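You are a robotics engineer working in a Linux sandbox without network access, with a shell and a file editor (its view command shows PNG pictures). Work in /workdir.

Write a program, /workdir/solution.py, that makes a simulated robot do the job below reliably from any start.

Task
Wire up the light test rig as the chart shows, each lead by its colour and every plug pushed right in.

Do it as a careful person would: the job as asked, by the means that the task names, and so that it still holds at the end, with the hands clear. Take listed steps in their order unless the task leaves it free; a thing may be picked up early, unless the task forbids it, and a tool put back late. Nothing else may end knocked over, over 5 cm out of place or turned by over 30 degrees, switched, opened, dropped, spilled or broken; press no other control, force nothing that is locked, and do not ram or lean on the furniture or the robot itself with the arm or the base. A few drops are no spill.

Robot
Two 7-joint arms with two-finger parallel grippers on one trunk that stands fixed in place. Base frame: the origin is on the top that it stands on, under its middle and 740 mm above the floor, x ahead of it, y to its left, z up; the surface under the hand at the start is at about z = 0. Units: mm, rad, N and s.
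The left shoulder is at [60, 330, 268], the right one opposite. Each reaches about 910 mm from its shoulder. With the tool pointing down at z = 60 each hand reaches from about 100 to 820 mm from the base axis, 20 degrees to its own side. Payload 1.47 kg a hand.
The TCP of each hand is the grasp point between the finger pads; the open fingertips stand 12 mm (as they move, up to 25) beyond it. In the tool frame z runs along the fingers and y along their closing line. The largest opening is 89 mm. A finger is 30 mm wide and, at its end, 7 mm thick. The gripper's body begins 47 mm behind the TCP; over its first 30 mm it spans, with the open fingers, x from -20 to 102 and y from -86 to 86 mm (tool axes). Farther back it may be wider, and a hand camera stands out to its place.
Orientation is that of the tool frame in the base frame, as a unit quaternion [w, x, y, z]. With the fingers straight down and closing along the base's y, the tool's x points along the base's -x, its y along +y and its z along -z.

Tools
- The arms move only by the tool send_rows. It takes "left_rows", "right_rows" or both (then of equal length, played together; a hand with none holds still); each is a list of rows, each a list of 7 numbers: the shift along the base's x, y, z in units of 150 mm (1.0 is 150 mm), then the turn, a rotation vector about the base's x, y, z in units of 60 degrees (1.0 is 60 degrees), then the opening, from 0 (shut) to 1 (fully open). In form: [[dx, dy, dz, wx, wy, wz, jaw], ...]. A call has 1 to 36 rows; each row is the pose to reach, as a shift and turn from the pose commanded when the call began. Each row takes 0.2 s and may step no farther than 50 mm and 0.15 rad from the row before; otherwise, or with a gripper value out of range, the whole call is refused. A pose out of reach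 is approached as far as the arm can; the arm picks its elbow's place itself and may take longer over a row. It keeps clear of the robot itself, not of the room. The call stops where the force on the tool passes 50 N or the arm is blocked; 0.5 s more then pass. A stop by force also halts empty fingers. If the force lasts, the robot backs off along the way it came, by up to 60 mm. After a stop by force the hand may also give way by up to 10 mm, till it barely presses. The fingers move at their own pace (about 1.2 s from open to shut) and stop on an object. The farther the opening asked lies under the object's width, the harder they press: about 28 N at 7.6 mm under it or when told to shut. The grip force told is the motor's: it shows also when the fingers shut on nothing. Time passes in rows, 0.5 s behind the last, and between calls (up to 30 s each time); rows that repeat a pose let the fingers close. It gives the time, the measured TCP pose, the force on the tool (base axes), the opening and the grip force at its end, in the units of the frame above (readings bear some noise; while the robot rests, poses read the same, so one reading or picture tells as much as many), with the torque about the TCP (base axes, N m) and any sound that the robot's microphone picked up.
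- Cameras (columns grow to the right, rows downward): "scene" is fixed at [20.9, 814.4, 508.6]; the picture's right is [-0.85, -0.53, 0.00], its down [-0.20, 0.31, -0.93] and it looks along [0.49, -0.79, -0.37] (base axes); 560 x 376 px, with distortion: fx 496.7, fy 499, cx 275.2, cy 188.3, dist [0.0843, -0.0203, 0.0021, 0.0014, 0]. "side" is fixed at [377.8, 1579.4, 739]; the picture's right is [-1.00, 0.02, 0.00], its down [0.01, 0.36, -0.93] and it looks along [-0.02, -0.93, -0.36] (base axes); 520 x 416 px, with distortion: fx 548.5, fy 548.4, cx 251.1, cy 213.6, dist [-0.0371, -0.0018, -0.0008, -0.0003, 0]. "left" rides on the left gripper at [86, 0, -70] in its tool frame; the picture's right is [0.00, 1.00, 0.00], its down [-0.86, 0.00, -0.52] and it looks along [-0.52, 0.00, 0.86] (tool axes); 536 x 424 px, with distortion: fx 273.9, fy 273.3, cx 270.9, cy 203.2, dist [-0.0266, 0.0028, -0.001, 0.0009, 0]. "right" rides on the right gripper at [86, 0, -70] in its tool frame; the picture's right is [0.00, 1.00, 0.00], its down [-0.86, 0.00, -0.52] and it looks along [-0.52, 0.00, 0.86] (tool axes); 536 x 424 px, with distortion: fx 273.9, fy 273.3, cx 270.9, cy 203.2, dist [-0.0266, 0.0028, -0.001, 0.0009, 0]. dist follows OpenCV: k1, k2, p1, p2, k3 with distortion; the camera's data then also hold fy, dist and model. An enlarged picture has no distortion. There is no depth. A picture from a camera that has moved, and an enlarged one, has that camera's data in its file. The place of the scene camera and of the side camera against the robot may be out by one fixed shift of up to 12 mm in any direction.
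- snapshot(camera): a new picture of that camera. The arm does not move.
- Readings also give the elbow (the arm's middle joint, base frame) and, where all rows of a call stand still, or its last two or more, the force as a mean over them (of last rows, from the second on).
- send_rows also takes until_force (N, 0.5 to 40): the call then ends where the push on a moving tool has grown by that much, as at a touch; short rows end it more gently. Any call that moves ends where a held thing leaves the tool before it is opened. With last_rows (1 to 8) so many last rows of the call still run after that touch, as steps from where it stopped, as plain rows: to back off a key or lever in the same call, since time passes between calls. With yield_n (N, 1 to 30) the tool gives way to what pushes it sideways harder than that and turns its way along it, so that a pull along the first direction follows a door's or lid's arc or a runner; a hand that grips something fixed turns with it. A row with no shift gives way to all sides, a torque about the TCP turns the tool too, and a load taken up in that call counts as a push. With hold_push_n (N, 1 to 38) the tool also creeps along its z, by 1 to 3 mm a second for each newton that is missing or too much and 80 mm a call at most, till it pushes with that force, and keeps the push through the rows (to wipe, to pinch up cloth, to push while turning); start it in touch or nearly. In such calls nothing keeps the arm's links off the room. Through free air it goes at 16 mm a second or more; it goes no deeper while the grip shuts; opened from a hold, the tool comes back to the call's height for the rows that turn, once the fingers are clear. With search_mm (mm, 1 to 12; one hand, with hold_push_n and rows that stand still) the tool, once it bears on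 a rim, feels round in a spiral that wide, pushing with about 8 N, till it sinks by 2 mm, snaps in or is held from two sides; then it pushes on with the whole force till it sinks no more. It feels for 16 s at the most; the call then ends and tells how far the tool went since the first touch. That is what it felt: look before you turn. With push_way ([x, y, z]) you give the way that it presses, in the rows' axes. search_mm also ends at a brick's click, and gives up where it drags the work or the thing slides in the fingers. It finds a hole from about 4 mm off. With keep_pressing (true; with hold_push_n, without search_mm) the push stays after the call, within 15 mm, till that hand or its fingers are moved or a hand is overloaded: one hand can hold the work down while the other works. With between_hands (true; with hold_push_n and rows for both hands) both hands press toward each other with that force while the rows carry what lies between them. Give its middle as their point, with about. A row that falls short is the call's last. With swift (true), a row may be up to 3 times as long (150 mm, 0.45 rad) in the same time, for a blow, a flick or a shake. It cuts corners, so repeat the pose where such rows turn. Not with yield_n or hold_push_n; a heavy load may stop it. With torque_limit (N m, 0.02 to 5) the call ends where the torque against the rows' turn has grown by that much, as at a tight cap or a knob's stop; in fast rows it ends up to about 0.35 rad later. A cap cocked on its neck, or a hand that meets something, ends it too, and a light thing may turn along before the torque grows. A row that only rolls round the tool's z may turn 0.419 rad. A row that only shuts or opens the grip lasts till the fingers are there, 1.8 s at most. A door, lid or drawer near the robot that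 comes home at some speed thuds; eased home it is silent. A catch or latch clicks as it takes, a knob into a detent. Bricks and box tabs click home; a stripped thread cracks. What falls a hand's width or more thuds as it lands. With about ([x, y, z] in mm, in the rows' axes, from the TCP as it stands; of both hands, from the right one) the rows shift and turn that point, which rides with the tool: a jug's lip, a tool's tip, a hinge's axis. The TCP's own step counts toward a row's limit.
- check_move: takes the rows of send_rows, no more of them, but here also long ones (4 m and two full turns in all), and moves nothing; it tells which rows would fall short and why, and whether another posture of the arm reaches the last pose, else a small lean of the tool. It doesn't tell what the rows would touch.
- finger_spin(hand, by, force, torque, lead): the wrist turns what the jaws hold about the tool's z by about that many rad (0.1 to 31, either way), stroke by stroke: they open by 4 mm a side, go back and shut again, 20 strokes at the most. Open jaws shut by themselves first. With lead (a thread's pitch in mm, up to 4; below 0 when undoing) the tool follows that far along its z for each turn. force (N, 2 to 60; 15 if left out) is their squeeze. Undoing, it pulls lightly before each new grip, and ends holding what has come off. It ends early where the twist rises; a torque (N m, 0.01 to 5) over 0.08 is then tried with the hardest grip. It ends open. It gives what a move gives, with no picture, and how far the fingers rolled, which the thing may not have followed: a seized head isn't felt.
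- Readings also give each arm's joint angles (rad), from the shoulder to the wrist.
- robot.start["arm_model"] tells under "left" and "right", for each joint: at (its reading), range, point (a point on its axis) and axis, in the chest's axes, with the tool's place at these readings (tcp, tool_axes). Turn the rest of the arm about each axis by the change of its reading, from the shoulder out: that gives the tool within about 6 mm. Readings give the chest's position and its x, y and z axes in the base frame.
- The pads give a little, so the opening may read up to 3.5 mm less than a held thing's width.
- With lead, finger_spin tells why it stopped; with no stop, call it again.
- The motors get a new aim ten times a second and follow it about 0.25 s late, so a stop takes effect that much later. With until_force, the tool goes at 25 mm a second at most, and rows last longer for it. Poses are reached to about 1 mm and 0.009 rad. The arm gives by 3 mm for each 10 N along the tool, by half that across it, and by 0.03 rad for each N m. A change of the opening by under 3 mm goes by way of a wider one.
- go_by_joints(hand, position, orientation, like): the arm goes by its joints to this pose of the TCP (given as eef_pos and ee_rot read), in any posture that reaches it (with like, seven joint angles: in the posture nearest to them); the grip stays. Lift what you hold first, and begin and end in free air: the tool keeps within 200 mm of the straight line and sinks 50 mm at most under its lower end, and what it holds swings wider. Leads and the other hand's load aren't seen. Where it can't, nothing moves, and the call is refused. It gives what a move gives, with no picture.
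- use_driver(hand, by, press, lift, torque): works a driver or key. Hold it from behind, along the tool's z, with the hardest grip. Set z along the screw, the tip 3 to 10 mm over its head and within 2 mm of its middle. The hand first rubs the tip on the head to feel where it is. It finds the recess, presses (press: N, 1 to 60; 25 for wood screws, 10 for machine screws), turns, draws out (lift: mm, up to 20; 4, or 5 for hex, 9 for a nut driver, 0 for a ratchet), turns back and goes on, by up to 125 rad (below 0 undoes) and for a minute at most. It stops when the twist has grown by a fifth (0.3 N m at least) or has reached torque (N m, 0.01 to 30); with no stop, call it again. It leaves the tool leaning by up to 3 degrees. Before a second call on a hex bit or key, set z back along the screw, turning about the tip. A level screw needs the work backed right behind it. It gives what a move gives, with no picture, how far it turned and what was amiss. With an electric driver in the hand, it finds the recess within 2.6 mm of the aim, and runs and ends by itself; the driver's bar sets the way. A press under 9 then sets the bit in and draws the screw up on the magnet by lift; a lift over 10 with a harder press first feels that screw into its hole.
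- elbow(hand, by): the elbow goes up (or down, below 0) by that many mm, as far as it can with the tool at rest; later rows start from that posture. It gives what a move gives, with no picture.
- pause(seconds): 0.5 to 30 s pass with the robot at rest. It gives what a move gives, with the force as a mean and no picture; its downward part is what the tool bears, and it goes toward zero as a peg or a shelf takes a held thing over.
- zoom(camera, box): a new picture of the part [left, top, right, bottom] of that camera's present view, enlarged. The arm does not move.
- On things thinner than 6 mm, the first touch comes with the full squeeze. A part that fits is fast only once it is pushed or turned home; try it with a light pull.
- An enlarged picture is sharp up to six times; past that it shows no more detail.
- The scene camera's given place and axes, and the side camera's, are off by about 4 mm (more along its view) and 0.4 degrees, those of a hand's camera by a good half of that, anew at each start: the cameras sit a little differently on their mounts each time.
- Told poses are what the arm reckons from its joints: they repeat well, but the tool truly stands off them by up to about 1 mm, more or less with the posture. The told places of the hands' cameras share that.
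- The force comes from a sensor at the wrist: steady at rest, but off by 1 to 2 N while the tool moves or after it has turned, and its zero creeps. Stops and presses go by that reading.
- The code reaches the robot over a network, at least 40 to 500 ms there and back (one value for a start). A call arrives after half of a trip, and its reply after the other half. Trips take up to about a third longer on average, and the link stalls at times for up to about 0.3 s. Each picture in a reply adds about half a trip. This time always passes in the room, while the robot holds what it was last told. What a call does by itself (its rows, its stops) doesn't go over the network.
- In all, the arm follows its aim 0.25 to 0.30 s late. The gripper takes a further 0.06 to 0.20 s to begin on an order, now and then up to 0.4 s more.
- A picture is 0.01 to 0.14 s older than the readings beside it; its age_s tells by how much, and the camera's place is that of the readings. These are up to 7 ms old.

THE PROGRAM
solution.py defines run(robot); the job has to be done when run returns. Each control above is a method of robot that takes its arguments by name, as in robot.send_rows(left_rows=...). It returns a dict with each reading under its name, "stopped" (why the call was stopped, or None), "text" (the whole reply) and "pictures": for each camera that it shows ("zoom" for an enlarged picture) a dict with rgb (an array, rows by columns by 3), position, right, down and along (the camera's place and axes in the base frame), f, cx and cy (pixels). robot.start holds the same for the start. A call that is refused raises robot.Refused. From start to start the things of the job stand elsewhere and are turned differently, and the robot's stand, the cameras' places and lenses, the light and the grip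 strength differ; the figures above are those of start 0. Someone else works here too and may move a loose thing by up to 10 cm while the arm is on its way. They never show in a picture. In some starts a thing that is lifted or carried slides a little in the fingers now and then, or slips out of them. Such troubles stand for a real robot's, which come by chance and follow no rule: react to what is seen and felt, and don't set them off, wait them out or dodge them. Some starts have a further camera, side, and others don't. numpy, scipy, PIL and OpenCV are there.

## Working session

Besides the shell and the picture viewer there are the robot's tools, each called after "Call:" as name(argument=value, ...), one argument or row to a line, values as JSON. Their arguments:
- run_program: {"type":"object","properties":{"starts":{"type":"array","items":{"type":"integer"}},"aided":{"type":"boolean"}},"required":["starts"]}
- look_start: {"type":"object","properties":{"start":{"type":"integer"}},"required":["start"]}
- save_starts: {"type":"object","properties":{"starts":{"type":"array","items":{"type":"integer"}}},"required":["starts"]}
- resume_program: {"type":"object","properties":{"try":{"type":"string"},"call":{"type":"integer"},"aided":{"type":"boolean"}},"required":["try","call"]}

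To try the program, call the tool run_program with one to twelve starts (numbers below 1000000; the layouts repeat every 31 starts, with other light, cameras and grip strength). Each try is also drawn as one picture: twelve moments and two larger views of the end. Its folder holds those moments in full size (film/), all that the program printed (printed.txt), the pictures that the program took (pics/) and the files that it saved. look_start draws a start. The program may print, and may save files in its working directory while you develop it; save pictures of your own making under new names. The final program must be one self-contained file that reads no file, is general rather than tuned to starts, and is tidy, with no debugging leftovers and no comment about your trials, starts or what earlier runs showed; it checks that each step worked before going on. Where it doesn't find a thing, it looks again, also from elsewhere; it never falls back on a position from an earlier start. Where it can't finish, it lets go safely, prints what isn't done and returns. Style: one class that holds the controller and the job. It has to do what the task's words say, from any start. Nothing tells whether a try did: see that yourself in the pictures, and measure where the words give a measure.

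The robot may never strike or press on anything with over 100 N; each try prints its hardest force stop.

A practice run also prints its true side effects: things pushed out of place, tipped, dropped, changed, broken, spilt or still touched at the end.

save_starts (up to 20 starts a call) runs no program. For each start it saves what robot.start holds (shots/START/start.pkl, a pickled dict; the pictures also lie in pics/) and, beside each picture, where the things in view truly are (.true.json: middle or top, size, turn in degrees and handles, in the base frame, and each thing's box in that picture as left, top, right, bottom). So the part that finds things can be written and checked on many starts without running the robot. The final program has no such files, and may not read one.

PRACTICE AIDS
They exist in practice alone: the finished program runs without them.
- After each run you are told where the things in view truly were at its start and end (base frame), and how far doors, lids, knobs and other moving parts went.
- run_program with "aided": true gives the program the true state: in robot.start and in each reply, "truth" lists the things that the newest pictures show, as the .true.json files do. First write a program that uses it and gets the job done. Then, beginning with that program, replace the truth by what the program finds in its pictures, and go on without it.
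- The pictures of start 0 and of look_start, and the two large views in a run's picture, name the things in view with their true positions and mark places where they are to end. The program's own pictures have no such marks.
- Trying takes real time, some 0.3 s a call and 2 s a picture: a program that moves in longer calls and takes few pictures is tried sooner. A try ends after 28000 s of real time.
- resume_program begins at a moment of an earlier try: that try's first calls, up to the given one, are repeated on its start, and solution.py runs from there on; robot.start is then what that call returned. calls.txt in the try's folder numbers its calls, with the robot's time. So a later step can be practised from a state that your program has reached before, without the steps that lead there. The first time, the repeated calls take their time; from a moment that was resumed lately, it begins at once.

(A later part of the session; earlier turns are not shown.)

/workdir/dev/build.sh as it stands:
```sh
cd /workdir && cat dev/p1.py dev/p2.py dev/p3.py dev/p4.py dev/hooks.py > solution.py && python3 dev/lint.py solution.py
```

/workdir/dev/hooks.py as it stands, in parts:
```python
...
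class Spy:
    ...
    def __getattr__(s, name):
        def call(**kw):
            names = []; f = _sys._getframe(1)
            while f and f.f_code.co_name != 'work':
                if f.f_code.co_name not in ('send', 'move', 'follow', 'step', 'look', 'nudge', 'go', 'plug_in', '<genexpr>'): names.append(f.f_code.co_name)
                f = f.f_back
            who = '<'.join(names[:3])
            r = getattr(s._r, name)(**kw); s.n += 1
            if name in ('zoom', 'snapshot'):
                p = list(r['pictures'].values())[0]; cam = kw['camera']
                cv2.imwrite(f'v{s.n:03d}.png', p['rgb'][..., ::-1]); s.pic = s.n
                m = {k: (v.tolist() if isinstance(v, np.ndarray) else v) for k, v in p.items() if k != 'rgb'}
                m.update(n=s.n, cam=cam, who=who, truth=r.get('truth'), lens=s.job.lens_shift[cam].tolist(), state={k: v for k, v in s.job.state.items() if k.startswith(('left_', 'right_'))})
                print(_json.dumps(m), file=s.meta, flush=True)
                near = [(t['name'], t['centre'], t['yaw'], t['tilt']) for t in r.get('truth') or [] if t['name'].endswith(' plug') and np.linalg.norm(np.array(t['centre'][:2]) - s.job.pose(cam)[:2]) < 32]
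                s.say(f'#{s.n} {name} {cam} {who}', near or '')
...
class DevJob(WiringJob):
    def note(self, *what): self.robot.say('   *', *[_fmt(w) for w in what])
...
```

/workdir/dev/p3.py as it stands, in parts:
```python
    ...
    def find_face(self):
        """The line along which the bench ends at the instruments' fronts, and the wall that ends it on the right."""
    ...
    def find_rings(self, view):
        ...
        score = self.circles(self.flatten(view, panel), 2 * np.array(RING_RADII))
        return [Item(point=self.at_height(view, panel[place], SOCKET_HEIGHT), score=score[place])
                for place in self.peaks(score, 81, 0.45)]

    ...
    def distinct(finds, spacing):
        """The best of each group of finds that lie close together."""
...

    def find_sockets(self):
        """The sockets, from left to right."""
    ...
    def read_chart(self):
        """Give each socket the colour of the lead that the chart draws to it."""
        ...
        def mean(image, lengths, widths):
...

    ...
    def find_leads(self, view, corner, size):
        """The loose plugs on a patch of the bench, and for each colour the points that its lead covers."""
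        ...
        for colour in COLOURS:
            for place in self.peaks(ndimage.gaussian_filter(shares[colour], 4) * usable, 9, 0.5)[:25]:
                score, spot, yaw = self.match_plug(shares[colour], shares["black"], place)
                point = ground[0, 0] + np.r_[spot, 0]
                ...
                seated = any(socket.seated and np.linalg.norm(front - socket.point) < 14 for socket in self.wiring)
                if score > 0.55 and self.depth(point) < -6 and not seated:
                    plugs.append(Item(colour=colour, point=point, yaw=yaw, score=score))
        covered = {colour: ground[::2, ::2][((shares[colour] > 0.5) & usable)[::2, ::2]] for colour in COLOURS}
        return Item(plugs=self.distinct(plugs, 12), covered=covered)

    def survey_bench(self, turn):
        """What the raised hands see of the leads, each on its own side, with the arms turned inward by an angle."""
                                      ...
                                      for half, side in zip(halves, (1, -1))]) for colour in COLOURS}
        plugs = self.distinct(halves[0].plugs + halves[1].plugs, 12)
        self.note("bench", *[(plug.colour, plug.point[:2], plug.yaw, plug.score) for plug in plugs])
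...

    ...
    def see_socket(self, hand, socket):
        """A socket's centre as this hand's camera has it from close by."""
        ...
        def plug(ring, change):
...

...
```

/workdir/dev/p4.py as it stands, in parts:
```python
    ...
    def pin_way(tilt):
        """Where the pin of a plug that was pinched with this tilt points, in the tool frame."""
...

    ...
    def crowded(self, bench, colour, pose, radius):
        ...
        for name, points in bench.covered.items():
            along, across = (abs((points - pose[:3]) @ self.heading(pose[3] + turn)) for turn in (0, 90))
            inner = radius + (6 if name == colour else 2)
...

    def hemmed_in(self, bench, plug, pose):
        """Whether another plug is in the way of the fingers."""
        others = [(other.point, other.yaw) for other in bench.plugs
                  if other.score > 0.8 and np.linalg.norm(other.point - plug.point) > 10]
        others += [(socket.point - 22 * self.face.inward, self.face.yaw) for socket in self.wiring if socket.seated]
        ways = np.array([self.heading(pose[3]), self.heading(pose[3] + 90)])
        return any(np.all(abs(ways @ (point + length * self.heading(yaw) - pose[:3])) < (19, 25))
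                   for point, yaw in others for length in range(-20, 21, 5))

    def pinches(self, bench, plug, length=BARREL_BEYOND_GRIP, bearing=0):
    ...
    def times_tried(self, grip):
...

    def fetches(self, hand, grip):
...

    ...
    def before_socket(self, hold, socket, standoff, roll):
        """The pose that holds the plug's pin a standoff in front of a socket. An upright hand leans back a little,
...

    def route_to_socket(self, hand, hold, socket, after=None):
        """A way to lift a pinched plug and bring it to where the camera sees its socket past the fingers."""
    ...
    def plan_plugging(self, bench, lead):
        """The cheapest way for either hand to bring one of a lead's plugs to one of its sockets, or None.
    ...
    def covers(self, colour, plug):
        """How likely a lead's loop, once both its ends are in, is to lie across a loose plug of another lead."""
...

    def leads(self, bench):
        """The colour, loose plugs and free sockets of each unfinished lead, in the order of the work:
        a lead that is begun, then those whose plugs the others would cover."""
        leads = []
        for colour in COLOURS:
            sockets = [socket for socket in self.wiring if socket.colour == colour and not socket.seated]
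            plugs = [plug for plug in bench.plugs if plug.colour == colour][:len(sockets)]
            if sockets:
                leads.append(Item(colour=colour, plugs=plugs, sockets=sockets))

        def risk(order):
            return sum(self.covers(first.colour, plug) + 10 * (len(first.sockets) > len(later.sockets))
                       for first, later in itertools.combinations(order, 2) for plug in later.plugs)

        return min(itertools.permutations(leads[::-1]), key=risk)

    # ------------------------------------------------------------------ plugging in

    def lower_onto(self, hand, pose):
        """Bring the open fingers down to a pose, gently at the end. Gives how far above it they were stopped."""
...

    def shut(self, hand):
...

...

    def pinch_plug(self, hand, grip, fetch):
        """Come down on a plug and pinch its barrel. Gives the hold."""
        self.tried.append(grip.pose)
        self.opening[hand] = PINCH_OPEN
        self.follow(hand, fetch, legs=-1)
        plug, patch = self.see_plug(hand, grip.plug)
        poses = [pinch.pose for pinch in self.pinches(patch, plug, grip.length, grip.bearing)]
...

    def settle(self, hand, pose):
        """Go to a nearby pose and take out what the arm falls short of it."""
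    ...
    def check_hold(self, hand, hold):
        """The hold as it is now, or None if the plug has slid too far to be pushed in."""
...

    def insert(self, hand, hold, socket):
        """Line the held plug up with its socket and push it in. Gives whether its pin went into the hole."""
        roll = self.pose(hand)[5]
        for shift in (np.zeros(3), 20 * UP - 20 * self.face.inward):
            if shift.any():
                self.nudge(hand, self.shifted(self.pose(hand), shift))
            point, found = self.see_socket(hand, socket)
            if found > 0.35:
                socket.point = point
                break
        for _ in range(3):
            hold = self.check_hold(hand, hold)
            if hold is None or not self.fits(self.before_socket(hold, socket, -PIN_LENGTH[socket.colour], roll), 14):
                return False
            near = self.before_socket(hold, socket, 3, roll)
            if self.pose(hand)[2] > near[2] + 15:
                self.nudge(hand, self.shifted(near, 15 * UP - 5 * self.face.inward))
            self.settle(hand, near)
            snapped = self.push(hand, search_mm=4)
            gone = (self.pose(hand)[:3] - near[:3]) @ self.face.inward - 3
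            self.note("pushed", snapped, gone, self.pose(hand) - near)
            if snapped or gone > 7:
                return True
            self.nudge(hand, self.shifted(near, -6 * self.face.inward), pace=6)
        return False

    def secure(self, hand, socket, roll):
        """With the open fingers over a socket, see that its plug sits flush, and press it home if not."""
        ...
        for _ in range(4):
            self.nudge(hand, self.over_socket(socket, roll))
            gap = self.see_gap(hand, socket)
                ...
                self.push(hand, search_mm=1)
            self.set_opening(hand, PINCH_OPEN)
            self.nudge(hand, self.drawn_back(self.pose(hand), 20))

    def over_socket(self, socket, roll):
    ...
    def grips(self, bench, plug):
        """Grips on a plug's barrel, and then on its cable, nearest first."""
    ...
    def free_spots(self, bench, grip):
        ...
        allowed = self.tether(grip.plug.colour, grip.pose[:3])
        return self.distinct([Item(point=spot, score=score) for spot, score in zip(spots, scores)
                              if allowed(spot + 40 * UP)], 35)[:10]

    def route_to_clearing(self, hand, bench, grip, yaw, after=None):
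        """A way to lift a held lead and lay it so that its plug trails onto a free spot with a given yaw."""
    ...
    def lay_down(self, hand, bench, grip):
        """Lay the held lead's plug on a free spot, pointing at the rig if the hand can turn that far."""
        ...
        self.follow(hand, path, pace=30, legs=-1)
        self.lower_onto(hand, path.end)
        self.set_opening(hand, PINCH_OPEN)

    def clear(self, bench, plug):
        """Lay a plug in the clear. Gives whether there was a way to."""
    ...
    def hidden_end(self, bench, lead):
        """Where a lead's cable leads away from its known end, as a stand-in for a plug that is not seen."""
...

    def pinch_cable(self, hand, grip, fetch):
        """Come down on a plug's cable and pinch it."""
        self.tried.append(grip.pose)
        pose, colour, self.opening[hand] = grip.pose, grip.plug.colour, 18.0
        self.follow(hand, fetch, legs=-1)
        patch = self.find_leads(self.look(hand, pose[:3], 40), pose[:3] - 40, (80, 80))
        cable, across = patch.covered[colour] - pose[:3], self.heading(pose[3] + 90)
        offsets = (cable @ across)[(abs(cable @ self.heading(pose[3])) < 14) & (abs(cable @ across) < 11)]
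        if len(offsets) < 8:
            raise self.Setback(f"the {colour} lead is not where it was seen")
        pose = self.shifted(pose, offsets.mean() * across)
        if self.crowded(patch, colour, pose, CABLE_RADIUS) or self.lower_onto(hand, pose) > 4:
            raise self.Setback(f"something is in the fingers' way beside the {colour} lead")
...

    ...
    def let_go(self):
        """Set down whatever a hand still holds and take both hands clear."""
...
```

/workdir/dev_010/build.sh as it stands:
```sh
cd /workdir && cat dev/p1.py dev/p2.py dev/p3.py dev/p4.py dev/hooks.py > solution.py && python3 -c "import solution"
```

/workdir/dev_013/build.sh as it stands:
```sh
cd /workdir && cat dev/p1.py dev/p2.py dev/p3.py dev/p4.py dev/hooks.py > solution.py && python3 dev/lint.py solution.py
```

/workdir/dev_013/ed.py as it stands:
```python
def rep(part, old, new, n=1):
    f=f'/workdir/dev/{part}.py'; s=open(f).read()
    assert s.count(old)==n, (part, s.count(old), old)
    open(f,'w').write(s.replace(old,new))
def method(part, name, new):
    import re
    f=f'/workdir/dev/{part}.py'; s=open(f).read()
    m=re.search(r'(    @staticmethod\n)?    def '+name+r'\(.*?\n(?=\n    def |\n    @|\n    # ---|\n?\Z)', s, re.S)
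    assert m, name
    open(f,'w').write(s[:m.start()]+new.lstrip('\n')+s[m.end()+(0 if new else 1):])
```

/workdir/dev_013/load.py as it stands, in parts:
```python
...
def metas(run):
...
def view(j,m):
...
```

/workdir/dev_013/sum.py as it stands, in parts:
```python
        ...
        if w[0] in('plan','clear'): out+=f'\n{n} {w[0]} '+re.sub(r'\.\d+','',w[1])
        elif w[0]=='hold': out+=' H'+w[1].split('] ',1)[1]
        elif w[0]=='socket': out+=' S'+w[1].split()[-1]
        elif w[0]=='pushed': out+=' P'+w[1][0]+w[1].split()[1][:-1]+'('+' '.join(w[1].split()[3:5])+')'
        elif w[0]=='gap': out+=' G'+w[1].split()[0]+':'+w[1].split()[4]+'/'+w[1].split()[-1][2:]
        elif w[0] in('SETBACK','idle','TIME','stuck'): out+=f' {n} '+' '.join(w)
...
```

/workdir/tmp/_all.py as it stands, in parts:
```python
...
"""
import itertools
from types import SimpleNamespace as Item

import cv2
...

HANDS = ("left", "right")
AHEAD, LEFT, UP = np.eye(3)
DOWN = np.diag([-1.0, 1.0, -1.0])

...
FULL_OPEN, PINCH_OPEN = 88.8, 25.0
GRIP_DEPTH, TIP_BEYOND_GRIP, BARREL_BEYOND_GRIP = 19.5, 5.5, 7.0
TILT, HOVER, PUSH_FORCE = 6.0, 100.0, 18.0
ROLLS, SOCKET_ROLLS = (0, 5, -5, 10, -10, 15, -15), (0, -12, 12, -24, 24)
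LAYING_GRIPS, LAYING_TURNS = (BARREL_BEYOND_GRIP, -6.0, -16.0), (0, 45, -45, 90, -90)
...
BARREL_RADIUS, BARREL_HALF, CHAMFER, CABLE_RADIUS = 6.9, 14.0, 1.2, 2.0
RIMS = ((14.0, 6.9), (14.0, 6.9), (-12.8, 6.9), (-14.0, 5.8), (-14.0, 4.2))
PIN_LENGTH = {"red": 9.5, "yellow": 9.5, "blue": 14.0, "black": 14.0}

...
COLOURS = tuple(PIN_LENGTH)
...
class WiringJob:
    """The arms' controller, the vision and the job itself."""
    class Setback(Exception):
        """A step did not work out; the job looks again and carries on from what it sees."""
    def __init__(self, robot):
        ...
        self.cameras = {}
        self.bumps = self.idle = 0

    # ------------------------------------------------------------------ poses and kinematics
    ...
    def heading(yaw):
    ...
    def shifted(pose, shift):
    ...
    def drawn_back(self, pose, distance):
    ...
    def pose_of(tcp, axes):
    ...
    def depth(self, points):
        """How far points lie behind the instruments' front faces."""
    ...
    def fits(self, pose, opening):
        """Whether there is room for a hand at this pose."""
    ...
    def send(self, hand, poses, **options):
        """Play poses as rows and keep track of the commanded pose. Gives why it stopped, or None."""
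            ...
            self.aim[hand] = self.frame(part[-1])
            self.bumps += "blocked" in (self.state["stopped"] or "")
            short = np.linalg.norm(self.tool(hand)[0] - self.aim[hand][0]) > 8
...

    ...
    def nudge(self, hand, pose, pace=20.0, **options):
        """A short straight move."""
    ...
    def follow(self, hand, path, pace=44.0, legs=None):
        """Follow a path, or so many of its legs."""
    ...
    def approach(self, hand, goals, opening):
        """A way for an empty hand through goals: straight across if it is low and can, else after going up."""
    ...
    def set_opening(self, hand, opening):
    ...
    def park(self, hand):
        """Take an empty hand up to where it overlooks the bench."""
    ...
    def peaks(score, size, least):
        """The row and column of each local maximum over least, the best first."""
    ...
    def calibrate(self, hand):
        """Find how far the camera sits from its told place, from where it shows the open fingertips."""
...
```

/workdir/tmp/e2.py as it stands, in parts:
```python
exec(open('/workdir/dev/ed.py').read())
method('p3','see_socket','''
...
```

View /workdir/tmp/a.png

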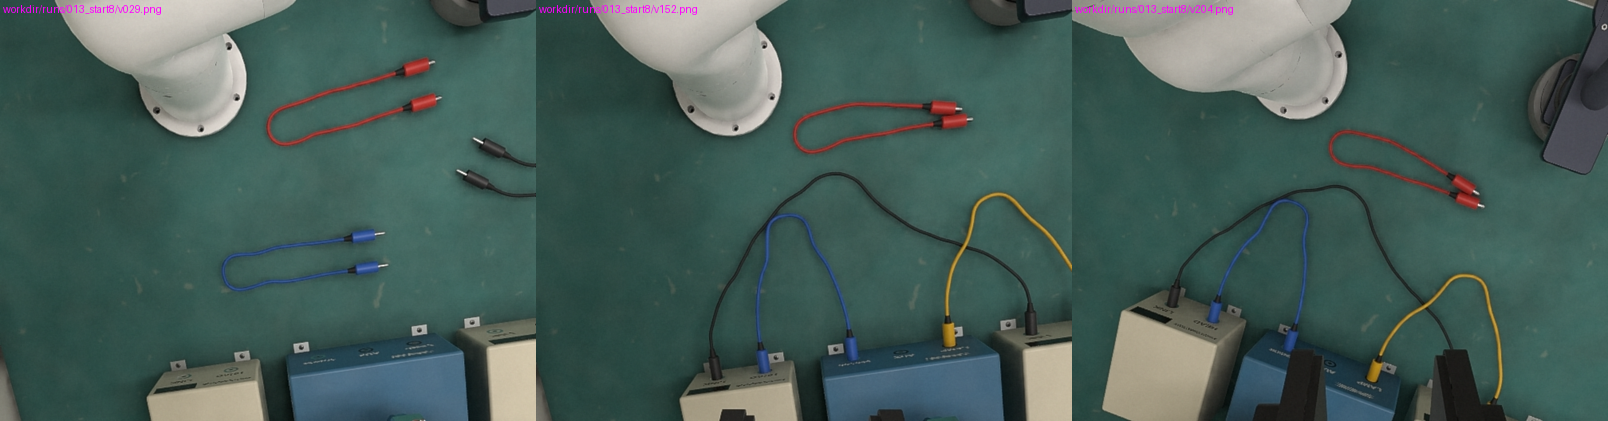

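```bash
cd /workdir && cat > tmp/det.py <<'E'
exec(open('/workdir/dev/load.py').read())
import glob, time
from multiprocessing import Pool
def one(d):
    run=d.split('/')[-1]; M=metas(run); out=[]; n=0; t=0
    j=WiringJob.__new__(WiringJob); prev=None
    for k,m in M.items():
        if m['who']!='survey_bench' or not m['truth']: continue
        keep,loc=pickle.load(open(f'{d}/s{k:03d}.pkl','rb')); j.__dict__.update(keep)
        t0=time.time(); b=j.find_leads(view(j,m),loc['corner'],loc['size']); t=max(t,time.time()-t0)
        T=[(x['name'].split()[0],np.array(x['centre'])) for x in m['truth'] if x['name'].split()[1:]==['plug'] and not (x['centre'][2]>38 and j.depth(np.array(x['centre']))>-20)]
        if m['cam']=='left': prev=(b,T); continue
        P=j.distinct(prev[0].plugs+b.plugs,12); T=T+[x for x in prev[1] if all(np.linalg.norm(x[1]-y[1])>6 for y in T)]
        for c,p in T:
            n+=1; s=[q.score for q in P if q.colour==c and np.linalg.norm(q.point[:2]-p[:2])<11]
            if not s or s[0]<0.9: out.append(f'{k}:{c}{p.astype(int)}'+(f'{s[0]:.2f}' if s else 'MISS'))
        for q in P:
            if q.score>0.8 and not any(c==q.colour and np.linalg.norm(q.point[:2]-p[:2])<11 for c,p in T): out.append(f'{k}:FALSE {q.colour}{q.point[:2].astype(int)}{q.score:.2f}')
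    return f'{run} n={n} t={t:.1f} '+' '.join(out)
if __name__=='__main__':
    with Pool(4) as p:
        for r in p.map(one,sum((sorted(glob.glob(f'/workdir/runs/{r}_start*')) for r in sys.argv[1:]),[])): print(r[:600])
E
nproc; OMP_NUM_THREADS=1 python3 tmp/det.py 013
cat > tmp/e3.py <<'E'
exec(open('/workdir/dev/ed.py').read())
rep('p3','''            for place in self.peaks(ndimage.gaussian_filter(shares[colour], 4) * usable, 9, 0.5)[:25]:
''','''            for place in 9 * np.argwhere((ndimage.gaussian_filter(shares[colour], 4) * usable)[::9, ::9] > 0.45):
''')
rep('p3','''                if score > 0.55 and self.depth(point) < -6 and not seated:''','''                if score > 0.55 and abs(spot - place).max() < 7 and self.depth(point) < -6 and not seated:''')
method('p3','see_gap','')
rep('p1','''        self.bumps = self.idle = 0
''','''        self.heard, self.rounds = [], dict.fromkeys(COLOURS, 0)
        self.bumps = self.idle = 0
''')
rep('p1','''            self.bumps += "blocked"''','''            self.heard += re.findall("snap|pop", self.state["text"].partition("heard:")[2].partition("\\n")[0])
            self.bumps += "blocked"''')
rep('p1','import itertools\n','import itertools\nimport re\n')
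rep('p1','TILT, HOVER, PUSH_FORCE = 6.0, 100.0, 18.0','TILT, HOVER, PUSH_FORCES = 6.0, 100.0, (18.0, 21.0, 24.0)')
method('p4','push','''
    def push(self, hand, force, **options):
        """Press toward the rig. Gives how far the hand went."""
        start = self.pose_of(*self.aim[hand])
        self.send(hand, [start] * 8, hold_push_n=force, push_way=self.face.inward.tolist(), **options)
        return (self.pose(hand) - start)[:3] @ self.face.inward
''')
method('p4','insert','''
    def insert(self, hand, hold, socket):
        """Line the held plug up with its socket and push it in. Gives whether it snapped home."""
        roll = self.pose(hand)[5]
        point, found = self.see_socket(hand, socket)
        if found < 0.35:
            self.nudge(hand, self.shifted(self.pose(hand), 20 * UP - 20 * self.face.inward))
            point, found = self.see_socket(hand, socket)
        if found > 0.35:
            socket.point = point
        for force in PUSH_FORCES:
            hold = self.check_hold(hand, hold)
            if hold is None or not self.fits(self.before_socket(hold, socket, -PIN_LENGTH[socket.colour], roll), 14):
                return False
            near, earlier = self.before_socket(hold, socket, 3, roll), len(self.heard)
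            if self.pose(hand)[2] > near[2] + 15:
                self.nudge(hand, self.shifted(near, 15 * UP - 5 * self.face.inward))
            self.settle(hand, near)
            gone = self.push(hand, force, search_mm=4)
            self.note("pushed", self.heard[earlier:][-1:] == ["snap"], gone - 3, self.pose(hand) - near)
            if self.heard[earlier:][-1:] == ["snap"]:
                return True
            self.nudge(hand, self.shifted(self.pose(hand), -(gone + 8) * self.face.inward), pace=4)
        return False
''')
method('p4','secure','''
    def seated_pinch(self, socket, roll):
        """The pose for pinching the plug in a socket."""
        hold = Item(offset=(BARREL_BEYOND_GRIP + 1) * self.pin_way(TILT) - [0, 0, 1], tilt=TILT)
        return self.before_socket(hold, socket, -PIN_LENGTH[socket.colour], roll)

    def press_home(self, hand, socket, pose):
        """From above a socket, feel whether it holds a plug, and press that in until it goes no farther."""
        for _ in range(3):
            gone = 0
            if self.lower_onto(hand, pose) < 5:
                socket.seated = self.shut(hand) > 10
                gone = self.push(hand, PUSH_FORCES[0]) if socket.seated else 0
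                self.set_opening(hand, PINCH_OPEN)
            self.note("pressed", socket.number, socket.seated, gone)
            self.nudge(hand, self.drawn_back(pose, 45))
            if gone < 6:
                return
''')
method('p4','over_socket','')
rep('p4','''            self.set_opening(hand, PINCH_OPEN)
            self.secure(hand, socket, carry.end[5])
''','''            socket.seated, self.rounds[socket.colour] = True, 0
            self.set_opening(hand, PINCH_OPEN)
''')
method('p4','inspect','''
    def press_all(self, sockets):
        """Go along these sockets, note which hold a plug and press each plug home."""
        for socket in sockets:
            for hand, roll in itertools.product(HANDS[::1 if socket.point[1] > 0 else -1], SOCKET_ROLLS):
                self.park(HANDS[1 - HANDS.index(hand)])
                pose = self.seated_pinch(socket, roll)
                path = self.approach(hand, [self.drawn_back(pose, 45), pose], PINCH_OPEN)
                if path:
                    self.opening[hand] = PINCH_OPEN
                    self.follow(hand, path, legs=-1)
                    self.press_home(hand, socket, pose)
                    break
''')
method('p4','step','''
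    def study_rig(self):
        for hand in HANDS:
            self.calibrate(hand)
        self.find_face()
        self.find_sockets()
        self.read_chart()

    def handle_a_lead(self):
        """Plug in the next plug, or lay it in the clear first. Gives whether there was anything that could be done."""
        bench = self.survey_bench(0.45 * (self.idle % 3))
        for lead in self.leads(bench):
            self.rounds[lead.colour] += 1
            plan = self.plan_plugging(bench, lead)
            ends = lead.plugs + (self.hidden_end(bench, lead) if self.idle > 2 else [])
            plan = plan or next(filter(None, (self.plan_clearing(bench, plug) for plug in ends)), None)
            if plan:
                self.idle = 0
                self.carry_out(bench, plan)
                return True
        return False

    def free_sockets(self):
        return [socket for socket in self.wiring if not socket.seated]

    def step(self):
        """Do the next thing that the job needs. Gives whether nothing more can or needs to be done."""
        self.let_go()
        if not self.wiring:
            self.study_rig()
        elif not self.free_sockets():
            earlier = len(self.heard)
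            self.press_all(self.wiring)
            self.let_go()
            return not self.free_sockets() and "pop" not in self.heard[earlier:]
        elif not self.handle_a_lead():
            self.idle += 1
            self.tried.clear()
            self.note("idle", self.idle)
            if self.idle == 3:
                self.press_all(self.wiring)
        return self.idle > 5
''')
method('p4','work','''
    def attempt(self, action):
        try:
            return action()
        except (self.Setback, self.robot.Refused) as setback:
            print(f"Setback: {setback}.")
            self.note("SETBACK", setback)
            return False

    def work(self):
        for _ in range(MOST_STEPS):
            if self.attempt(self.step):
                break
        self.attempt(self.let_go)
        if not self.wiring:
            print("Not done: no lead is plugged in, as the sockets and the chart could not be made out.")
        for socket in self.free_sockets():
            print(f"Not done: the {socket.colour} plug is not in socket {socket.number} from the left.")
''')
rep('p1','HANDS = ("left", "right")\n','HANDS = ("left", "right")\nMOST_STEPS = 60\n')
method('p4','plug_in','''
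    def plug_in(self, hand, hold, socket):
        """Carry the held plug to its socket and push it in. Gives whether it is in."""
        carry = self.route_to_socket(hand, hold, socket)
        if carry:
            self.follow(hand, carry)
            socket.seated = self.insert(hand, hold, socket)
        return socket.seated
''')
method('p4','clear','''
    def plan_clearing(self, bench, plug):
        """A way that has not been tried yet for either hand to lay a plug in the clear, or None."""
        plans = (Item(hand=hand, grip=grip, socket=None, fetch=fetch)
                 for grip in self.grips(bench, plug) if not self.times_tried(grip)
                 for hand in HANDS for fetch in itertools.islice(self.fetches(hand, grip), 1))
        for turn, plan in itertools.product(LAYING_TURNS, itertools.islice(plans, 20)):
            if self.route_to_clearing(plan.hand, bench, plan.grip, self.face.yaw + turn, plan.fetch):
                plan.cost = turn
                return plan
        return None
''')
rep('p4','''        self.lower_onto(hand, path.end)
        self.set_opening(hand, PINCH_OPEN)
''','''        self.lower_onto(hand, path.end)
''')
rep('p4','''    def pinch_plug(self, hand, grip, fetch):
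        """Come down on a plug and pinch its barrel. Gives the hold."""
        self.tried.append(grip.pose)
        self.opening[hand] = PINCH_OPEN
        self.follow(hand, fetch, legs=-1)
''','''    def pinch_plug(self, hand, grip):
        """From above a plug, come down and pinch its barrel. Gives the hold."""
''')
rep('p4','''    def pinch_cable(self, hand, grip, fetch):
        """Come down on a plug's cable and pinch it."""
        self.tried.append(grip.pose)
        pose, colour, self.opening[hand] = grip.pose, grip.plug.colour, 18.0
        self.follow(hand, fetch, legs=-1)
''','''    def pinch_cable(self, hand, grip):
        """From above a plug's cable, come down and pinch it."""
        pose, colour, self.opening[hand] = grip.pose, grip.plug.colour, 18.0
''')
rep('p4','''    def handle_a_lead(self):''','''    def carry_out(self, bench, plan):
        """Fetch a plug and plug it in; if that is not planned or does not work out, lay it in the clear."""
        hand, grip = plan.hand, plan.grip
        self.note("plan" if plan.socket else "clear", hand, grip.plug.colour, grip.plug.point, plan.fetch.end, plan.socket.number if plan.socket else (grip.length, grip.bearing), plan.cost)
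        self.tried.append(grip.pose)
        self.opening[hand] = PINCH_OPEN
        self.follow(hand, plan.fetch, legs=-1)
        hold = self.pinch_plug(hand, grip) if grip.length < BARREL_HALF else self.pinch_cable(hand, grip)
        if plan.socket and self.plug_in(hand, hold, plan.socket):
            self.rounds[grip.plug.colour] = 0
        else:
            self.lay_down(hand, bench, grip)
        self.set_opening(hand, PINCH_OPEN)

    def handle_a_lead(self):''')
method('p4','leads','''
    def leads(self, bench):
        """The colour, loose plugs and free sockets of each unfinished lead, in the order of the work: a lead that is
        begun, then those whose plugs the others would cover. One that has made no headway waits for the others."""
        leads = []
        for colour in COLOURS:
            sockets = [socket for socket in self.free_sockets() if socket.colour == colour]
            plugs = [plug for plug in bench.plugs if plug.colour == colour][:len(sockets)]
            if sockets:
                rank = (self.rounds[colour] // 3, len(sockets))
                leads.append(Item(colour=colour, plugs=plugs, sockets=sockets, rank=rank))

        def risk(order):
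            return sum(self.covers(first.colour, plug) + 10 * (first.rank > later.rank)
                       for first, later in itertools.combinations(order, 2) for plug in later.plugs)

        return min(itertools.permutations(leads), key=risk)
''')
E
python3 tmp/e3.py && sh dev/build.sh && OMP_NUM_THREADS=1 python3 tmp/det.py 013
```

```text
2
013_start0 n=82 t=0.8 
013_start1 n=44 t=1.2 50:FALSE black[297  63]0.86 71:FALSE black[299  56]0.85 92:FALSE black[299  57]0.86 126:FALSE black[308  41]0.81 146:FALSE black[308  41]0.85
013_start12 n=103 t=1.0 
013_start14 n=51 t=1.1 
013_start5 n=36 t=0.7 
013_start8 n=41 t=0.8 87:red[142 -73   7]MISS 108:red[127 -86   7]MISS 128:red[127 -86   7]MISS 152:red[127 -86   7]MISS 197:red[127 -86   7]MISS 204:red[127 -86   7]MISS 204:FALSE black[344  35]0.88 204:FALSE black[346  -4]0.87 204:FALSE black[365 -30]0.84 204:FALSE black[395 -36]0.83
013_start0 n=82 t=2.4 27:FALSE black[225 -38]1.12 69:FALSE black[225 -39]1.06 87:FALSE black[225 -39]1.03 96:FALSE black[225 -39]1.06
013_start1 n=44 t=1.6 50:FALSE black[297  64]0.87 71:FALSE black[299  56]0.86 92:FALSE black[299  58]0.86 111:FALSE black[305  40]0.85 126:FALSE black[305  40]0.89 146:FALSE black[306  40]0.88
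013_start12 n=103 t=2.1 61:FALSE black[185 134]0.83 87:FALSE black[185 134]0.84 96:FALSE black[183 134]0.83 106:FALSE black[185 136]0.86 129:FALSE black[185 136]0.82 146:FALSE black[185 136]0.87 156:FALSE black[185 136]0.88 175:FALSE black[183 136]0.82 184:FALSE black[185 136]0.84
013_start14 n=51 t=1.9 51:FALSE black[287 187]0.82 137:FALSE black[287 190]0.85
013_start5 n=36 t=2.4 
013_start8 n=41 t=1.4 204:FALSE black[332  11]0.99 204:FALSE black[345  -3]0.90 204:FALSE black[344  35]0.88 204:FALSE black[366 -30]0.84 204:FALSE black[395 -36]0.83
```

```bash
cd /workdir && cat > tmp/e4.py <<'E'
exec(open('/workdir/dev/ed.py').read())
rep('p1','''    @staticmethod
    def wrap(angle):''','''    def offsets(self, points, origin, yaw):
        """How far points lie from an origin along a yaw and across it."""
        return (points - origin) @ np.array([self.heading(yaw), self.heading(yaw + 90)]).T

    @staticmethod
    def wrap(angle):''')
method('p3','distinct','''
    def distinct(self, finds, spacing):
        """The best of each group of finds that lie within a spacing, along and across their yaw."""
        kept = []
        for find in sorted(finds, key=lambda find: -find.score):
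            if all(np.any(abs(self.offsets(find.point, other.point, other.yaw)) > spacing) for other in kept):
                kept.append(find)
        return kept
''')
rep('p3','SOCKET_HEIGHT), score=score[place])','SOCKET_HEIGHT), yaw=self.face.yaw, score=score[place])')
rep('p3','self.distinct(plugs, 12)','self.distinct(plugs, PLUG_SPACING)')
rep('p3','halves[1].plugs, 12)','halves[1].plugs, PLUG_SPACING)')
rep('p1','PIN_LENGTH = {','PLUG_SPACING = (26.0, 10.0)\nPIN_LENGTH = {')
rep('p4','Item(point=spot, score=score)','Item(point=spot, yaw=0, score=score)')
rep('p4','40 * UP)], 35)[:10]','40 * UP)], 25)[:12]')
rep('p4','''(abs((points - pose[:3]) @ self.heading(pose[3] + turn)) for turn in (0, 90))''','''abs(self.offsets(points, pose[:3], pose[3])).T''')
method('p4','hemmed_in','''
    def hemmed_in(self, bench, plug, pose):
        """Whether another plug is in the way of the fingers."""
        others = [(other.point, other.yaw) for other in bench.plugs
                  if other.score > 0.9 and np.linalg.norm(other.point - plug.point) > 10]
        others += [(socket.point - 22 * self.face.inward, self.face.yaw) for socket in self.wiring if socket.seated]
        return any(np.all(abs(self.offsets(point + length * self.heading(yaw), pose[:3], pose[3])) < (19, 25))
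                   for point, yaw in others for length in range(-20, 21, 5))
''')
rep('p4','''        cable, across = patch.covered[colour] - pose[:3], self.heading(pose[3] + 90)
        offsets = (cable @ across)[(abs(cable @ self.heading(pose[3])) < 14) & (abs(cable @ across) < 11)]
        if len(offsets) < 8:
            raise self.Setback(f"the {colour} lead is not where it was seen")
        pose = self.shifted(pose, offsets.mean() * across)
''','''        cable = self.offsets(patch.covered[colour], pose[:3], pose[3])
        cable = cable[np.all(abs(cable) < (14, 11), axis=1)]
        if len(cable) < 8:
            raise self.Setback(f"the {colour} lead is not where it was seen")
        pose = self.shifted(pose, cable[:, 1].mean() * self.heading(pose[3] + 90))
''')
E
python3 tmp/e4.py && sh dev/build.sh && OMP_NUM_THREADS=1 python3 tmp/det.py 013
python3 - <<'E'
s=open('/workdir/dev/sum.py').read()
s=s.replace("        elif w[0]=='gap'","        elif w[0]=='pressed': out+=' '+w[1].split()[0]+w[1].split()[1][0]+w[1].split()[2][:3]\n        elif w[0]=='pinch': out+=' z'+(w[1].split()+['-']*3)[2]\n        elif w[0]=='gap'")
s=s.replace("out+=' H'+w[1].split('] ',1)[1]","out+=' H'+w[1].split()[-1][2:]+'/'+w[1].split()[-2][:-1]").replace("' S'+w[1].split()[-1]","' S'+w[1].split()[-1][2:]")
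open('/workdir/dev/sum.py','w').write(s)
E
sed -i "s/'go', 'plug_in', /'go', 'plug_in', 'attempt', 'carry_out', 'handle_a_lead', 'study_rig', /" dev/hooks.py; sh dev/build.sh
```

```text
013_start0 n=82 t=2.0 69:FALSE black[225 -39]1.06 87:FALSE black[225 -39]1.03 96:FALSE black[225 -39]1.06
013_start1 n=44 t=1.4 
013_start12 n=103 t=2.5 
013_start14 n=51 t=2.2 
013_start5 n=36 t=2.6 
013_start8 n=41 t=1.3 204:FALSE black[332  11]0.99 204:FALSE black[345  -3]0.90 204:FALSE black[344  35]0.88 204:FALSE black[366 -30]0.84 204:FALSE black[395 -36]0.83
```

Call:
run_program(
  starts=[0,1,2,3,4,6,8,12],
  aided=true,
)

```text
start 0: the program ran to its end; ended at 481 s after 257 calls; force stops 1, the hardest at 166 N; side effects: none; picture: runs/016_start0/film.png
truly, at the start (base frame, mm): red lead middle [250.0, -282.0, 3.0]; red plug middle [225.0, -178.0, 7.0], turned 2.0 degrees; red plug middle [265.0, -176.0, 7.0], turned 3.0 degrees; yellow lead middle [316.0, 85.0, 3.0]; yellow plug middle [315.0, -22.0, 7.0], turned 10.0 degrees; yellow plug middle [354.0, -15.0, 7.0], turned -160.0 degrees; blue lead middle [378.0, -256.0, 3.0]; blue plug middle [363.0, -148.0, 7.0], turned 179.0 degrees; blue plug middle [403.0, -150.0, 7.0], turned -3.0 degrees; black lead middle [188.0, 113.0, 2.0]; black plug middle [229.0, -51.0, 7.0], turned 21.0 degrees; black plug middle [266.0, -36.0, 7.0], turned 21.0 degrees
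truly, at the end (base frame, mm): red lead middle [343.0, 236.0, 22.0]; red plug middle [440.0, 310.0, 41.0], turned -51.0 degrees; red plug middle [441.0, 160.0, 42.0], turned 89.0 degrees; yellow lead middle [345.0, 16.0, 23.0]; yellow plug middle [441.0, -60.0, 42.0], turned -91.0 degrees; yellow plug middle [441.0, 100.0, 42.0], turned 90.0 degrees; blue lead middle [351.0, -239.0, 22.0]; blue plug middle [443.0, -290.0, 42.0], turned -77.0 degrees; blue plug middle [443.0, -180.0, 42.0], turned -82.0 degrees; black lead middle [362.0, -111.0, 27.0]; black plug middle [443.0, -350.0, 41.0], turned 101.0 degrees; black plug middle [443.0, 40.0, 42.0], turned 96.0 degrees
Setback: the fingers did not close on the yellow plug alone.

start 1: the program ran to its end; ended at 601 s after 343 calls; force stops 0; side effects: none; picture: runs/016_start1/film.png
truly, at the start (base frame, mm): red lead middle [191.0, -207.0, 3.0]; red plug middle [210.0, -102.0, 7.0], turned -22.0 degrees; red plug middle [248.0, -116.0, 7.0], turned -21.0 degrees; yellow lead middle [413.0, 216.0, 3.0]; yellow plug middle [359.0, 126.0, 7.0], turned -25.0 degrees; yellow plug middle [395.0, 109.0, 7.0], turned -24.0 degrees; blue lead middle [301.0, -199.0, 3.0]; blue plug middle [345.0, -99.0, 7.0], turned 147.0 degrees; blue plug middle [378.0, -122.0, 7.0], turned -35.0 degrees; black lead middle [275.0, 208.0, 2.0]; black plug middle [306.0, 42.0, 7.0], turned 17.0 degrees; black plug middle [344.0, 54.0, 7.0], turned 17.0 degrees; cartridge fuse middle [373.0, 454.0, 19.0], turned -90.0 degrees; cartridge fuse middle [328.0, 454.0, 19.0], turned -90.0 degrees; red link plug middle [275.0, 458.0, 26.0], turned -90.0 degrees; red link plug middle [225.0, 458.0, 26.0],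 turned -90.0 degrees
truly, at the end (base frame, mm): red lead middle [403.0, 79.0, 35.0]; red plug middle [420.0, -21.0, 8.0], turned 29.0 degrees; red plug middle [441.0, 160.0, 42.0], turned -89.0 degrees; yellow lead middle [345.0, 16.0, 22.0]; yellow plug middle [441.0, -60.0, 42.0], turned 105.0 degrees; yellow plug middle [440.0, 100.0, 41.0], turned 104.0 degrees; blue lead middle [340.0, -236.0, 22.0]; blue plug middle [443.0, -180.0, 42.0], turned -91.0 degrees; blue plug middle [443.0, -290.0, 42.0], turned -97.0 degrees; black lead middle [374.0, -123.0, 23.0]; black plug middle [443.0, 40.0, 42.0], turned 98.0 degrees; black plug middle [443.0, -350.0, 42.0], turned 90.0 degrees
Setback: something is in the fingers' way beside the black plug.
Setback: something is in the fingers' way beside the black plug.
Setback: the arm fell short.
Setback: the arm fell short.
Not done: the red plug is not in socket 1 from the left.

start 2: the program ran to its end; ended at 801 s after 428 calls; force stops 0; side effects: none; picture: runs/016_start2/film.png
truly, at the start (base frame, mm): red lead middle [168.0, -135.0, 3.0]; red plug middle [134.0, -34.0, 7.0], turned -172.0 degrees; red plug middle [174.0, -28.0, 7.0], turned 8.0 degrees; yellow lead middle [353.0, 198.0, 3.0]; yellow plug middle [327.0, 94.0, 7.0], turned -4.0 degrees; yellow plug middle [367.0, 92.0, 7.0], turned -174.0 degrees; blue lead middle [351.0, -186.0, 3.0]; blue plug middle [369.0, -78.0, 7.0], turned 162.0 degrees; blue plug middle [406.0, -92.0, 7.0], turned -20.0 degrees; black lead middle [237.0, 49.0, 2.0]; black plug middle [212.0, -117.0, 7.0], turned -2.0 degrees; black plug middle [252.0, -119.0, 7.0], turned -2.0 degrees; cartridge fuse middle [373.0, 404.0, 19.0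], turned -90.0 degrees; cartridge fuse middle [328.0, 404.0, 19.0], turned -90.0 degrees; red link plug middle [275.0, 408.0, 26.0], turned -90.0 degrees
truly, at the end (base frame, mm): red lead middle [355.0, 167.0, 36.0]; red plug middle [441.0, 260.0, 42.0], turned -8.0 degrees; red plug middle [441.0, 110.0, 42.0], turned 87.0 degrees; yellow lead middle [345.0, -30.0, 24.0]; yellow plug middle [441.0, -110.0, 42.0], turned 77.0 degrees; yellow plug middle [441.0, 50.0, 43.0], turned 83.0 degrees; blue lead middle [351.0, -288.0, 27.0]; blue plug middle [443.0, -230.0, 42.0], turned 93.0 degrees; blue plug middle [443.0, -340.0, 42.0], turned -90.0 degrees; black lead middle [120.0, -59.0, 3.0]; black plug middle [278.0, -91.0, 7.0], turned 65.0 degrees; black plug middle [280.0, -112.0, 7.0], turned -99.0 degrees
Setback: something is in the fingers' way beside the black plug.
Setback: something is in the fingers' way beside the black plug.
Setback: the fingers did not close on the black plug alone.
Setback: something is in the fingers' way beside the black plug.
Setback: something is in the fingers' way beside the black plug.
Setback: something is in the fingers' way beside the black plug.
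Setback: something is in the fingers' way beside the black plug.
Setback: the black plug is not where it was seen.
Setback: something is in the fingers' way beside the black plug.
Setback: something is in the fingers' way beside the black plug.
Setback: the black plug is not where it was seen.
Setback: something is in the fingers' way beside the black plug.
Setback: the fingers did not close on the black plug alone.
Setback: the fingers did not close on the black plug alone.
Setback: the fingers did not close on the black plug alone.
Setback: the fingers did not close on the black plug alone.
Setback: the fingers did not close on the black plug alone.
Setback: something is in the fingers' way beside the black plug.
Setback: something is in the fingers' way beside the black plug.
Setback: the fingers did not close on the black plug alone.
Setback: the fingers did not close on the black plug alone.
Setback: the fingers did not close on the black plug alone.
Setback: the fingers did not close on the black plug alone.
Setback: the fingers did not close on the black plug alone.
Setback: something is in the fingers' way beside the black plug.
Setback: the black plug is not where it was seen.
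Not done: the black plug is not in socket 5 from the left.
Not done: the black plug is not in socket 10 from the left.

start 3: the program ran to its end; ended at 696 s after 414 calls; force stops 0; side effects: none; picture: runs/016_start3/film.png
truly, at the start (base frame, mm): red lead middle [262.0, -234.0, 3.0]; red plug middle [208.0, -141.0, 7.0], turned 18.0 degrees; red plug middle [246.0, -128.0, 7.0], turned 19.0 degrees; yellow lead middle [383.0, 87.0, 3.0]; yellow plug middle [376.0, -20.0, 7.0], turned 7.0 degrees; yellow plug middle [415.0, -15.0, 7.0], turned -163.0 degrees; blue lead middle [385.0, -260.0, 3.0]; blue plug middle [312.0, -178.0, 7.0], turned -147.0 degrees; blue plug middle [347.0, -158.0, 7.0], turned 31.0 degrees; black lead middle [224.0, 249.0, 2.0]; black plug middle [261.0, 96.0, 7.0], turned 15.0 degrees; black plug middle [300.0, 106.0, 7.0], turned 15.0 degrees
truly, at the end (base frame, mm): red lead middle [302.0, 133.0, 21.0]; red plug middle [441.0, 110.0, 42.0], turned 90.0 degrees; red plug middle [267.0, 24.0, 7.0], turned 40.0 degrees; yellow lead middle [345.0, -30.0, 23.0]; yellow plug middle [441.0, -110.0, 42.0], turned -52.0 degrees; yellow plug middle [441.0, 50.0, 42.0], turned 95.0 degrees; blue lead middle [370.0, -296.0, 34.0]; blue plug middle [443.0, -230.0, 42.0], turned 55.0 degrees; blue plug middle [443.0, -340.0, 42.0], turned 101.0 degrees; black lead middle [324.0, -211.0, 14.0]; black plug middle [443.0, -400.0, 42.0], turned 90.0 degrees; black plug middle [443.0, -10.0, 41.0], turned 106.0 degrees
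Setback: something is in the fingers' way beside the yellow lead.
Not done: the red plug is not in socket 1 from the left.

start 4: the program ran to its end; ended at 798 s after 402 calls; force stops 0; side effects: none; picture: runs/016_start4/film.png
truly, at the start (base frame, mm): red lead middle [354.0, -122.0, 3.0]; red plug middle [336.0, -36.0, 7.0], turned -149.0 degrees; red plug middle [370.0, -16.0, 7.0], turned 31.0 degrees; yellow lead middle [377.0, 187.0, 3.0]; yellow plug middle [312.0, 102.0, 7.0], turned -27.0 degrees; yellow plug middle [347.0, 84.0, 7.0], turned 163.0 degrees; blue lead middle [417.0, -208.0, 3.0]; blue plug middle [378.0, -113.0, 7.0], turned -156.0 degrees; blue plug middle [414.0, -96.0, 7.0], turned 24.0 degrees; black lead middle [207.0, 115.0, 2.0]; black plug middle [246.0, -49.0, 7.0], turned 20.0 degrees; black plug middle [283.0, -36.0, 7.0], turned 20.0 degrees; cartridge fuse middle [373.0, 454.0, 19.0], turned -90.0 degrees; cartridge fuse middle [328.0, 454.0, 19.0], turned -90.0 degrees; red link plug middle [275.0, 458.0, 26.0], turned -90.0 degrees
truly, at the end (base frame, mm): red lead middle [349.0, 253.0, 20.0]; red plug middle [440.0, 310.0, 41.0], turned -74.0 degrees; red plug middle [441.0, 160.0, 42.0], turned -75.0 degrees; yellow lead middle [346.0, 24.0, 21.0]; yellow plug middle [441.0, -60.0, 42.0], turned -92.0 degrees; yellow plug middle [441.0, 100.0, 42.0], turned -99.0 degrees; blue lead middle [367.0, -259.0, 24.0]; blue plug middle [443.0, -290.0, 42.0], turned 84.0 degrees; blue plug middle [443.0, -180.0, 42.0], turned -87.0 degrees; black lead middle [316.0, -155.0, 15.0]; black plug middle [443.0, -350.0, 41.0], turned -143.0 degrees; black plug middle [443.0, 40.0, 42.0],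 turned -100.0 degrees
Setback: something is in the fingers' way beside the blue plug.
Setback: something is in the fingers' way beside the blue plug.
Setback: something is in the fingers' way beside the blue plug.
Setback: something is in the fingers' way beside the blue plug.
Setback: the arm fell short.
Setback: the arm fell short.
Setback: the arm fell short.

start 6: the program ran to its end; ended at 826 s after 408 calls; force stops 0; side effects: none; picture: runs/016_start6/film.png
truly, at the start (base frame, mm): red lead middle [268.0, -383.0, 3.0]; red plug middle [248.0, -277.0, 7.0], turned -1.0 degrees; red plug middle [288.0, -278.0, 7.0], turned 0.0 degrees; yellow lead middle [339.0, 40.0, 3.0]; yellow plug middle [349.0, -67.0, 7.0], turned 16.0 degrees; yellow plug middle [387.0, -56.0, 7.0], turned -154.0 degrees; blue lead middle [387.0, -317.0, 3.0]; blue plug middle [355.0, -213.0, 7.0], turned -172.0 degrees; blue plug middle [395.0, -208.0, 7.0], turned 6.0 degrees; black lead middle [257.0, 59.0, 2.0]; black plug middle [227.0, -106.0, 7.0], turned -4.0 degrees; black plug middle [266.0, -109.0, 7.0], turned -4.0 degrees
truly, at the end (base frame, mm): red lead middle [343.0, 137.0, 23.0]; red plug middle [441.0, 210.0, 42.0], turned 89.0 degrees; red plug middle [441.0, 60.0, 42.0], turned 90.0 degrees; yellow lead middle [356.0, -79.0, 28.0]; yellow plug middle [441.0, 0.0, 42.0], turned 89.0 degrees; yellow plug middle [441.0, -160.0, 42.0], turned 91.0 degrees; blue lead middle [324.0, -278.0, 13.0]; blue plug middle [443.0, -280.0, 42.0], turned -87.0 degrees; blue plug middle [354.0, -183.0, 7.0], turned -66.0 degrees; black lead middle [242.0, 6.0, 8.0]; black plug middle [233.0, -109.0, 7.0], turned -99.0 degrees; black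 plug middle [443.0, -60.0, 42.0], turned 98.0 degrees
Not done: the blue plug is not in socket 9 from the left.
Not done: the black plug is not in socket 10 from the left.

start 8: the program ran to its end; ended at 463 s after 276 calls; force stops 0; side effects: none; picture: runs/016_start8/film.png
truly, at the start (base frame, mm): red lead middle [118.0, -173.0, 3.0]; red plug middle [85.0, -71.0, 7.0], turned 6.0 degrees; red plug middle [125.0, -66.0, 7.0], turned 7.0 degrees; yellow lead middle [349.0, 230.0, 3.0]; yellow plug middle [305.0, 133.0, 7.0], turned -14.0 degrees; yellow plug middle [344.0, 123.0, 7.0], turned 176.0 degrees; blue lead middle [289.0, -258.0, 3.0]; blue plug middle [268.0, -151.0, 7.0], turned -178.0 degrees; blue plug middle [308.0, -151.0, 7.0], turned 0.0 degrees; black lead middle [220.0, 159.0, 2.0]; black plug middle [187.0, 11.0, 7.0], turned -33.0 degrees; black plug middle [221.0, -10.0, 7.0], turned -33.0 degrees; cartridge fuse middle [323.0, 404.0, 19.0], turned -90.0 degrees; cartridge fuse middle [278.0, 404.0, 19.0], turned -90.0 degrees; red link plug middle [225.0, 408.0, 26.0], turned -90.0 degrees
truly, at the end (base frame, mm): red lead middle [293.0, 186.0, 23.0]; red plug middle [391.0, 260.0, 42.0], turned 76.0 degrees; red plug middle [391.0, 110.0, 42.0], turned 90.0 degrees; yellow lead middle [295.0, -30.0, 23.0]; yellow plug middle [391.0, -110.0, 42.0], turned 93.0 degrees; yellow plug middle [391.0, 50.0, 42.0], turned 87.0 degrees; blue lead middle [290.0, -285.0, 22.0]; blue plug middle [393.0, -230.0, 42.0], turned -93.0 degrees; blue plug middle [393.0, -340.0, 42.0], turned -85.0 degrees; black lead middle [266.0, -214.0, 17.0]; black plug middle [393.0, -400.0, 42.0], turned 100.0 degrees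; black plug middle [393.0, -10.0, 42.0], turned 91.0 degrees
Setback: the arm fell short.
Setback: the arm fell short.

start 12: the program ran to its end; ended at 879 s after 466 calls; force stops 0; side effects: none; picture: runs/016_start12/film.png
truly, at the start (base frame, mm): red lead middle [327.0, -111.0, 3.0]; red plug middle [302.0, -7.0, 7.0], turned 2.0 degrees; red plug middle [342.0, -5.0, 7.0], turned 3.0 degrees; yellow lead middle [341.0, 198.0, 3.0]; yellow plug middle [388.0, 102.0, 7.0], turned 37.0 degrees; yellow plug middle [420.0, 126.0, 7.0], turned -133.0 degrees; blue lead middle [421.0, -227.0, 3.0]; blue plug middle [400.0, -123.0, 7.0], turned -172.0 degrees; blue plug middle [440.0, -118.0, 7.0], turned 8.0 degrees; black lead middle [247.0, 273.0, 2.0]; black plug middle [182.0, 117.0, 7.0], turned -16.0 degrees; black plug middle [220.0, 106.0, 7.0], turned -16.0 degrees; cartridge fuse middle [373.0, 454.0, 19.0], turned -90.0 degrees; cartridge fuse middle [328.0, 454.0, 19.0], turned -90.0 degrees; red link plug middle [275.0, 458.0, 26.0], turned -90.0 degrees
truly, at the end (base frame, mm): red lead middle [343.0, 235.0, 23.0]; red plug middle [441.0, 310.0, 42.0], turned -89.0 degrees; red plug middle [441.0, 160.0, 42.0], turned 90.0 degrees; yellow lead middle [345.0, 19.0, 24.0]; yellow plug middle [441.0, -60.0, 42.0], turned 80.0 degrees; yellow plug middle [441.0, 100.0, 42.0], turned 85.0 degrees; blue lead middle [340.0, -183.0, 13.0]; blue plug middle [443.0, -180.0, 42.0], turned -94.0 degrees; blue plug middle [419.0, -115.0, 7.0], turned 147.0 degrees; black lead middle [316.0, -156.0, 16.0]; black plug middle [443.0, -350.0, 42.0], turned 104.0 degrees; black plug middle [443.0, 40.0, 42.0], turned 77.0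 degrees
Setback: something is in the fingers' way beside the blue plug.
Setback: something is in the fingers' way beside the blue plug.
Setback: something is in the fingers' way beside the blue lead.
Setback: the blue plug is not where it was seen.
Setback: something is in the fingers' way beside the blue plug.
Setback: something is in the fingers' way beside the blue plug.
Setback: something is in the fingers' way beside the blue plug.
Setback: something is in the fingers' way beside the blue plug.
Setback: something is in the fingers' way beside the blue lead.
Setback: something is in the fingers' way beside the blue plug.
Setback: something is in the fingers' way beside the blue plug.
Setback: something is in the fingers' way beside the blue plug.
Setback: something is in the fingers' way beside the blue plug.
Setback: the blue plug is not where it was seen.
Setback: something is in the fingers' way beside the blue plug.
Setback: something is in the fingers' way beside the blue plug.
Setback: something is in the fingers' way beside the blue lead.
Setback: something is in the fingers' way beside the blue plug.
Setback: something is in the fingers' way beside the blue plug.
Setback: something is in the fingers' way beside the blue lead.
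Setback: the blue plug is not where it was seen.
Setback: something is in the fingers' way beside the blue plug.
Not done: the blue plug is not in socket 9 from the left.
```

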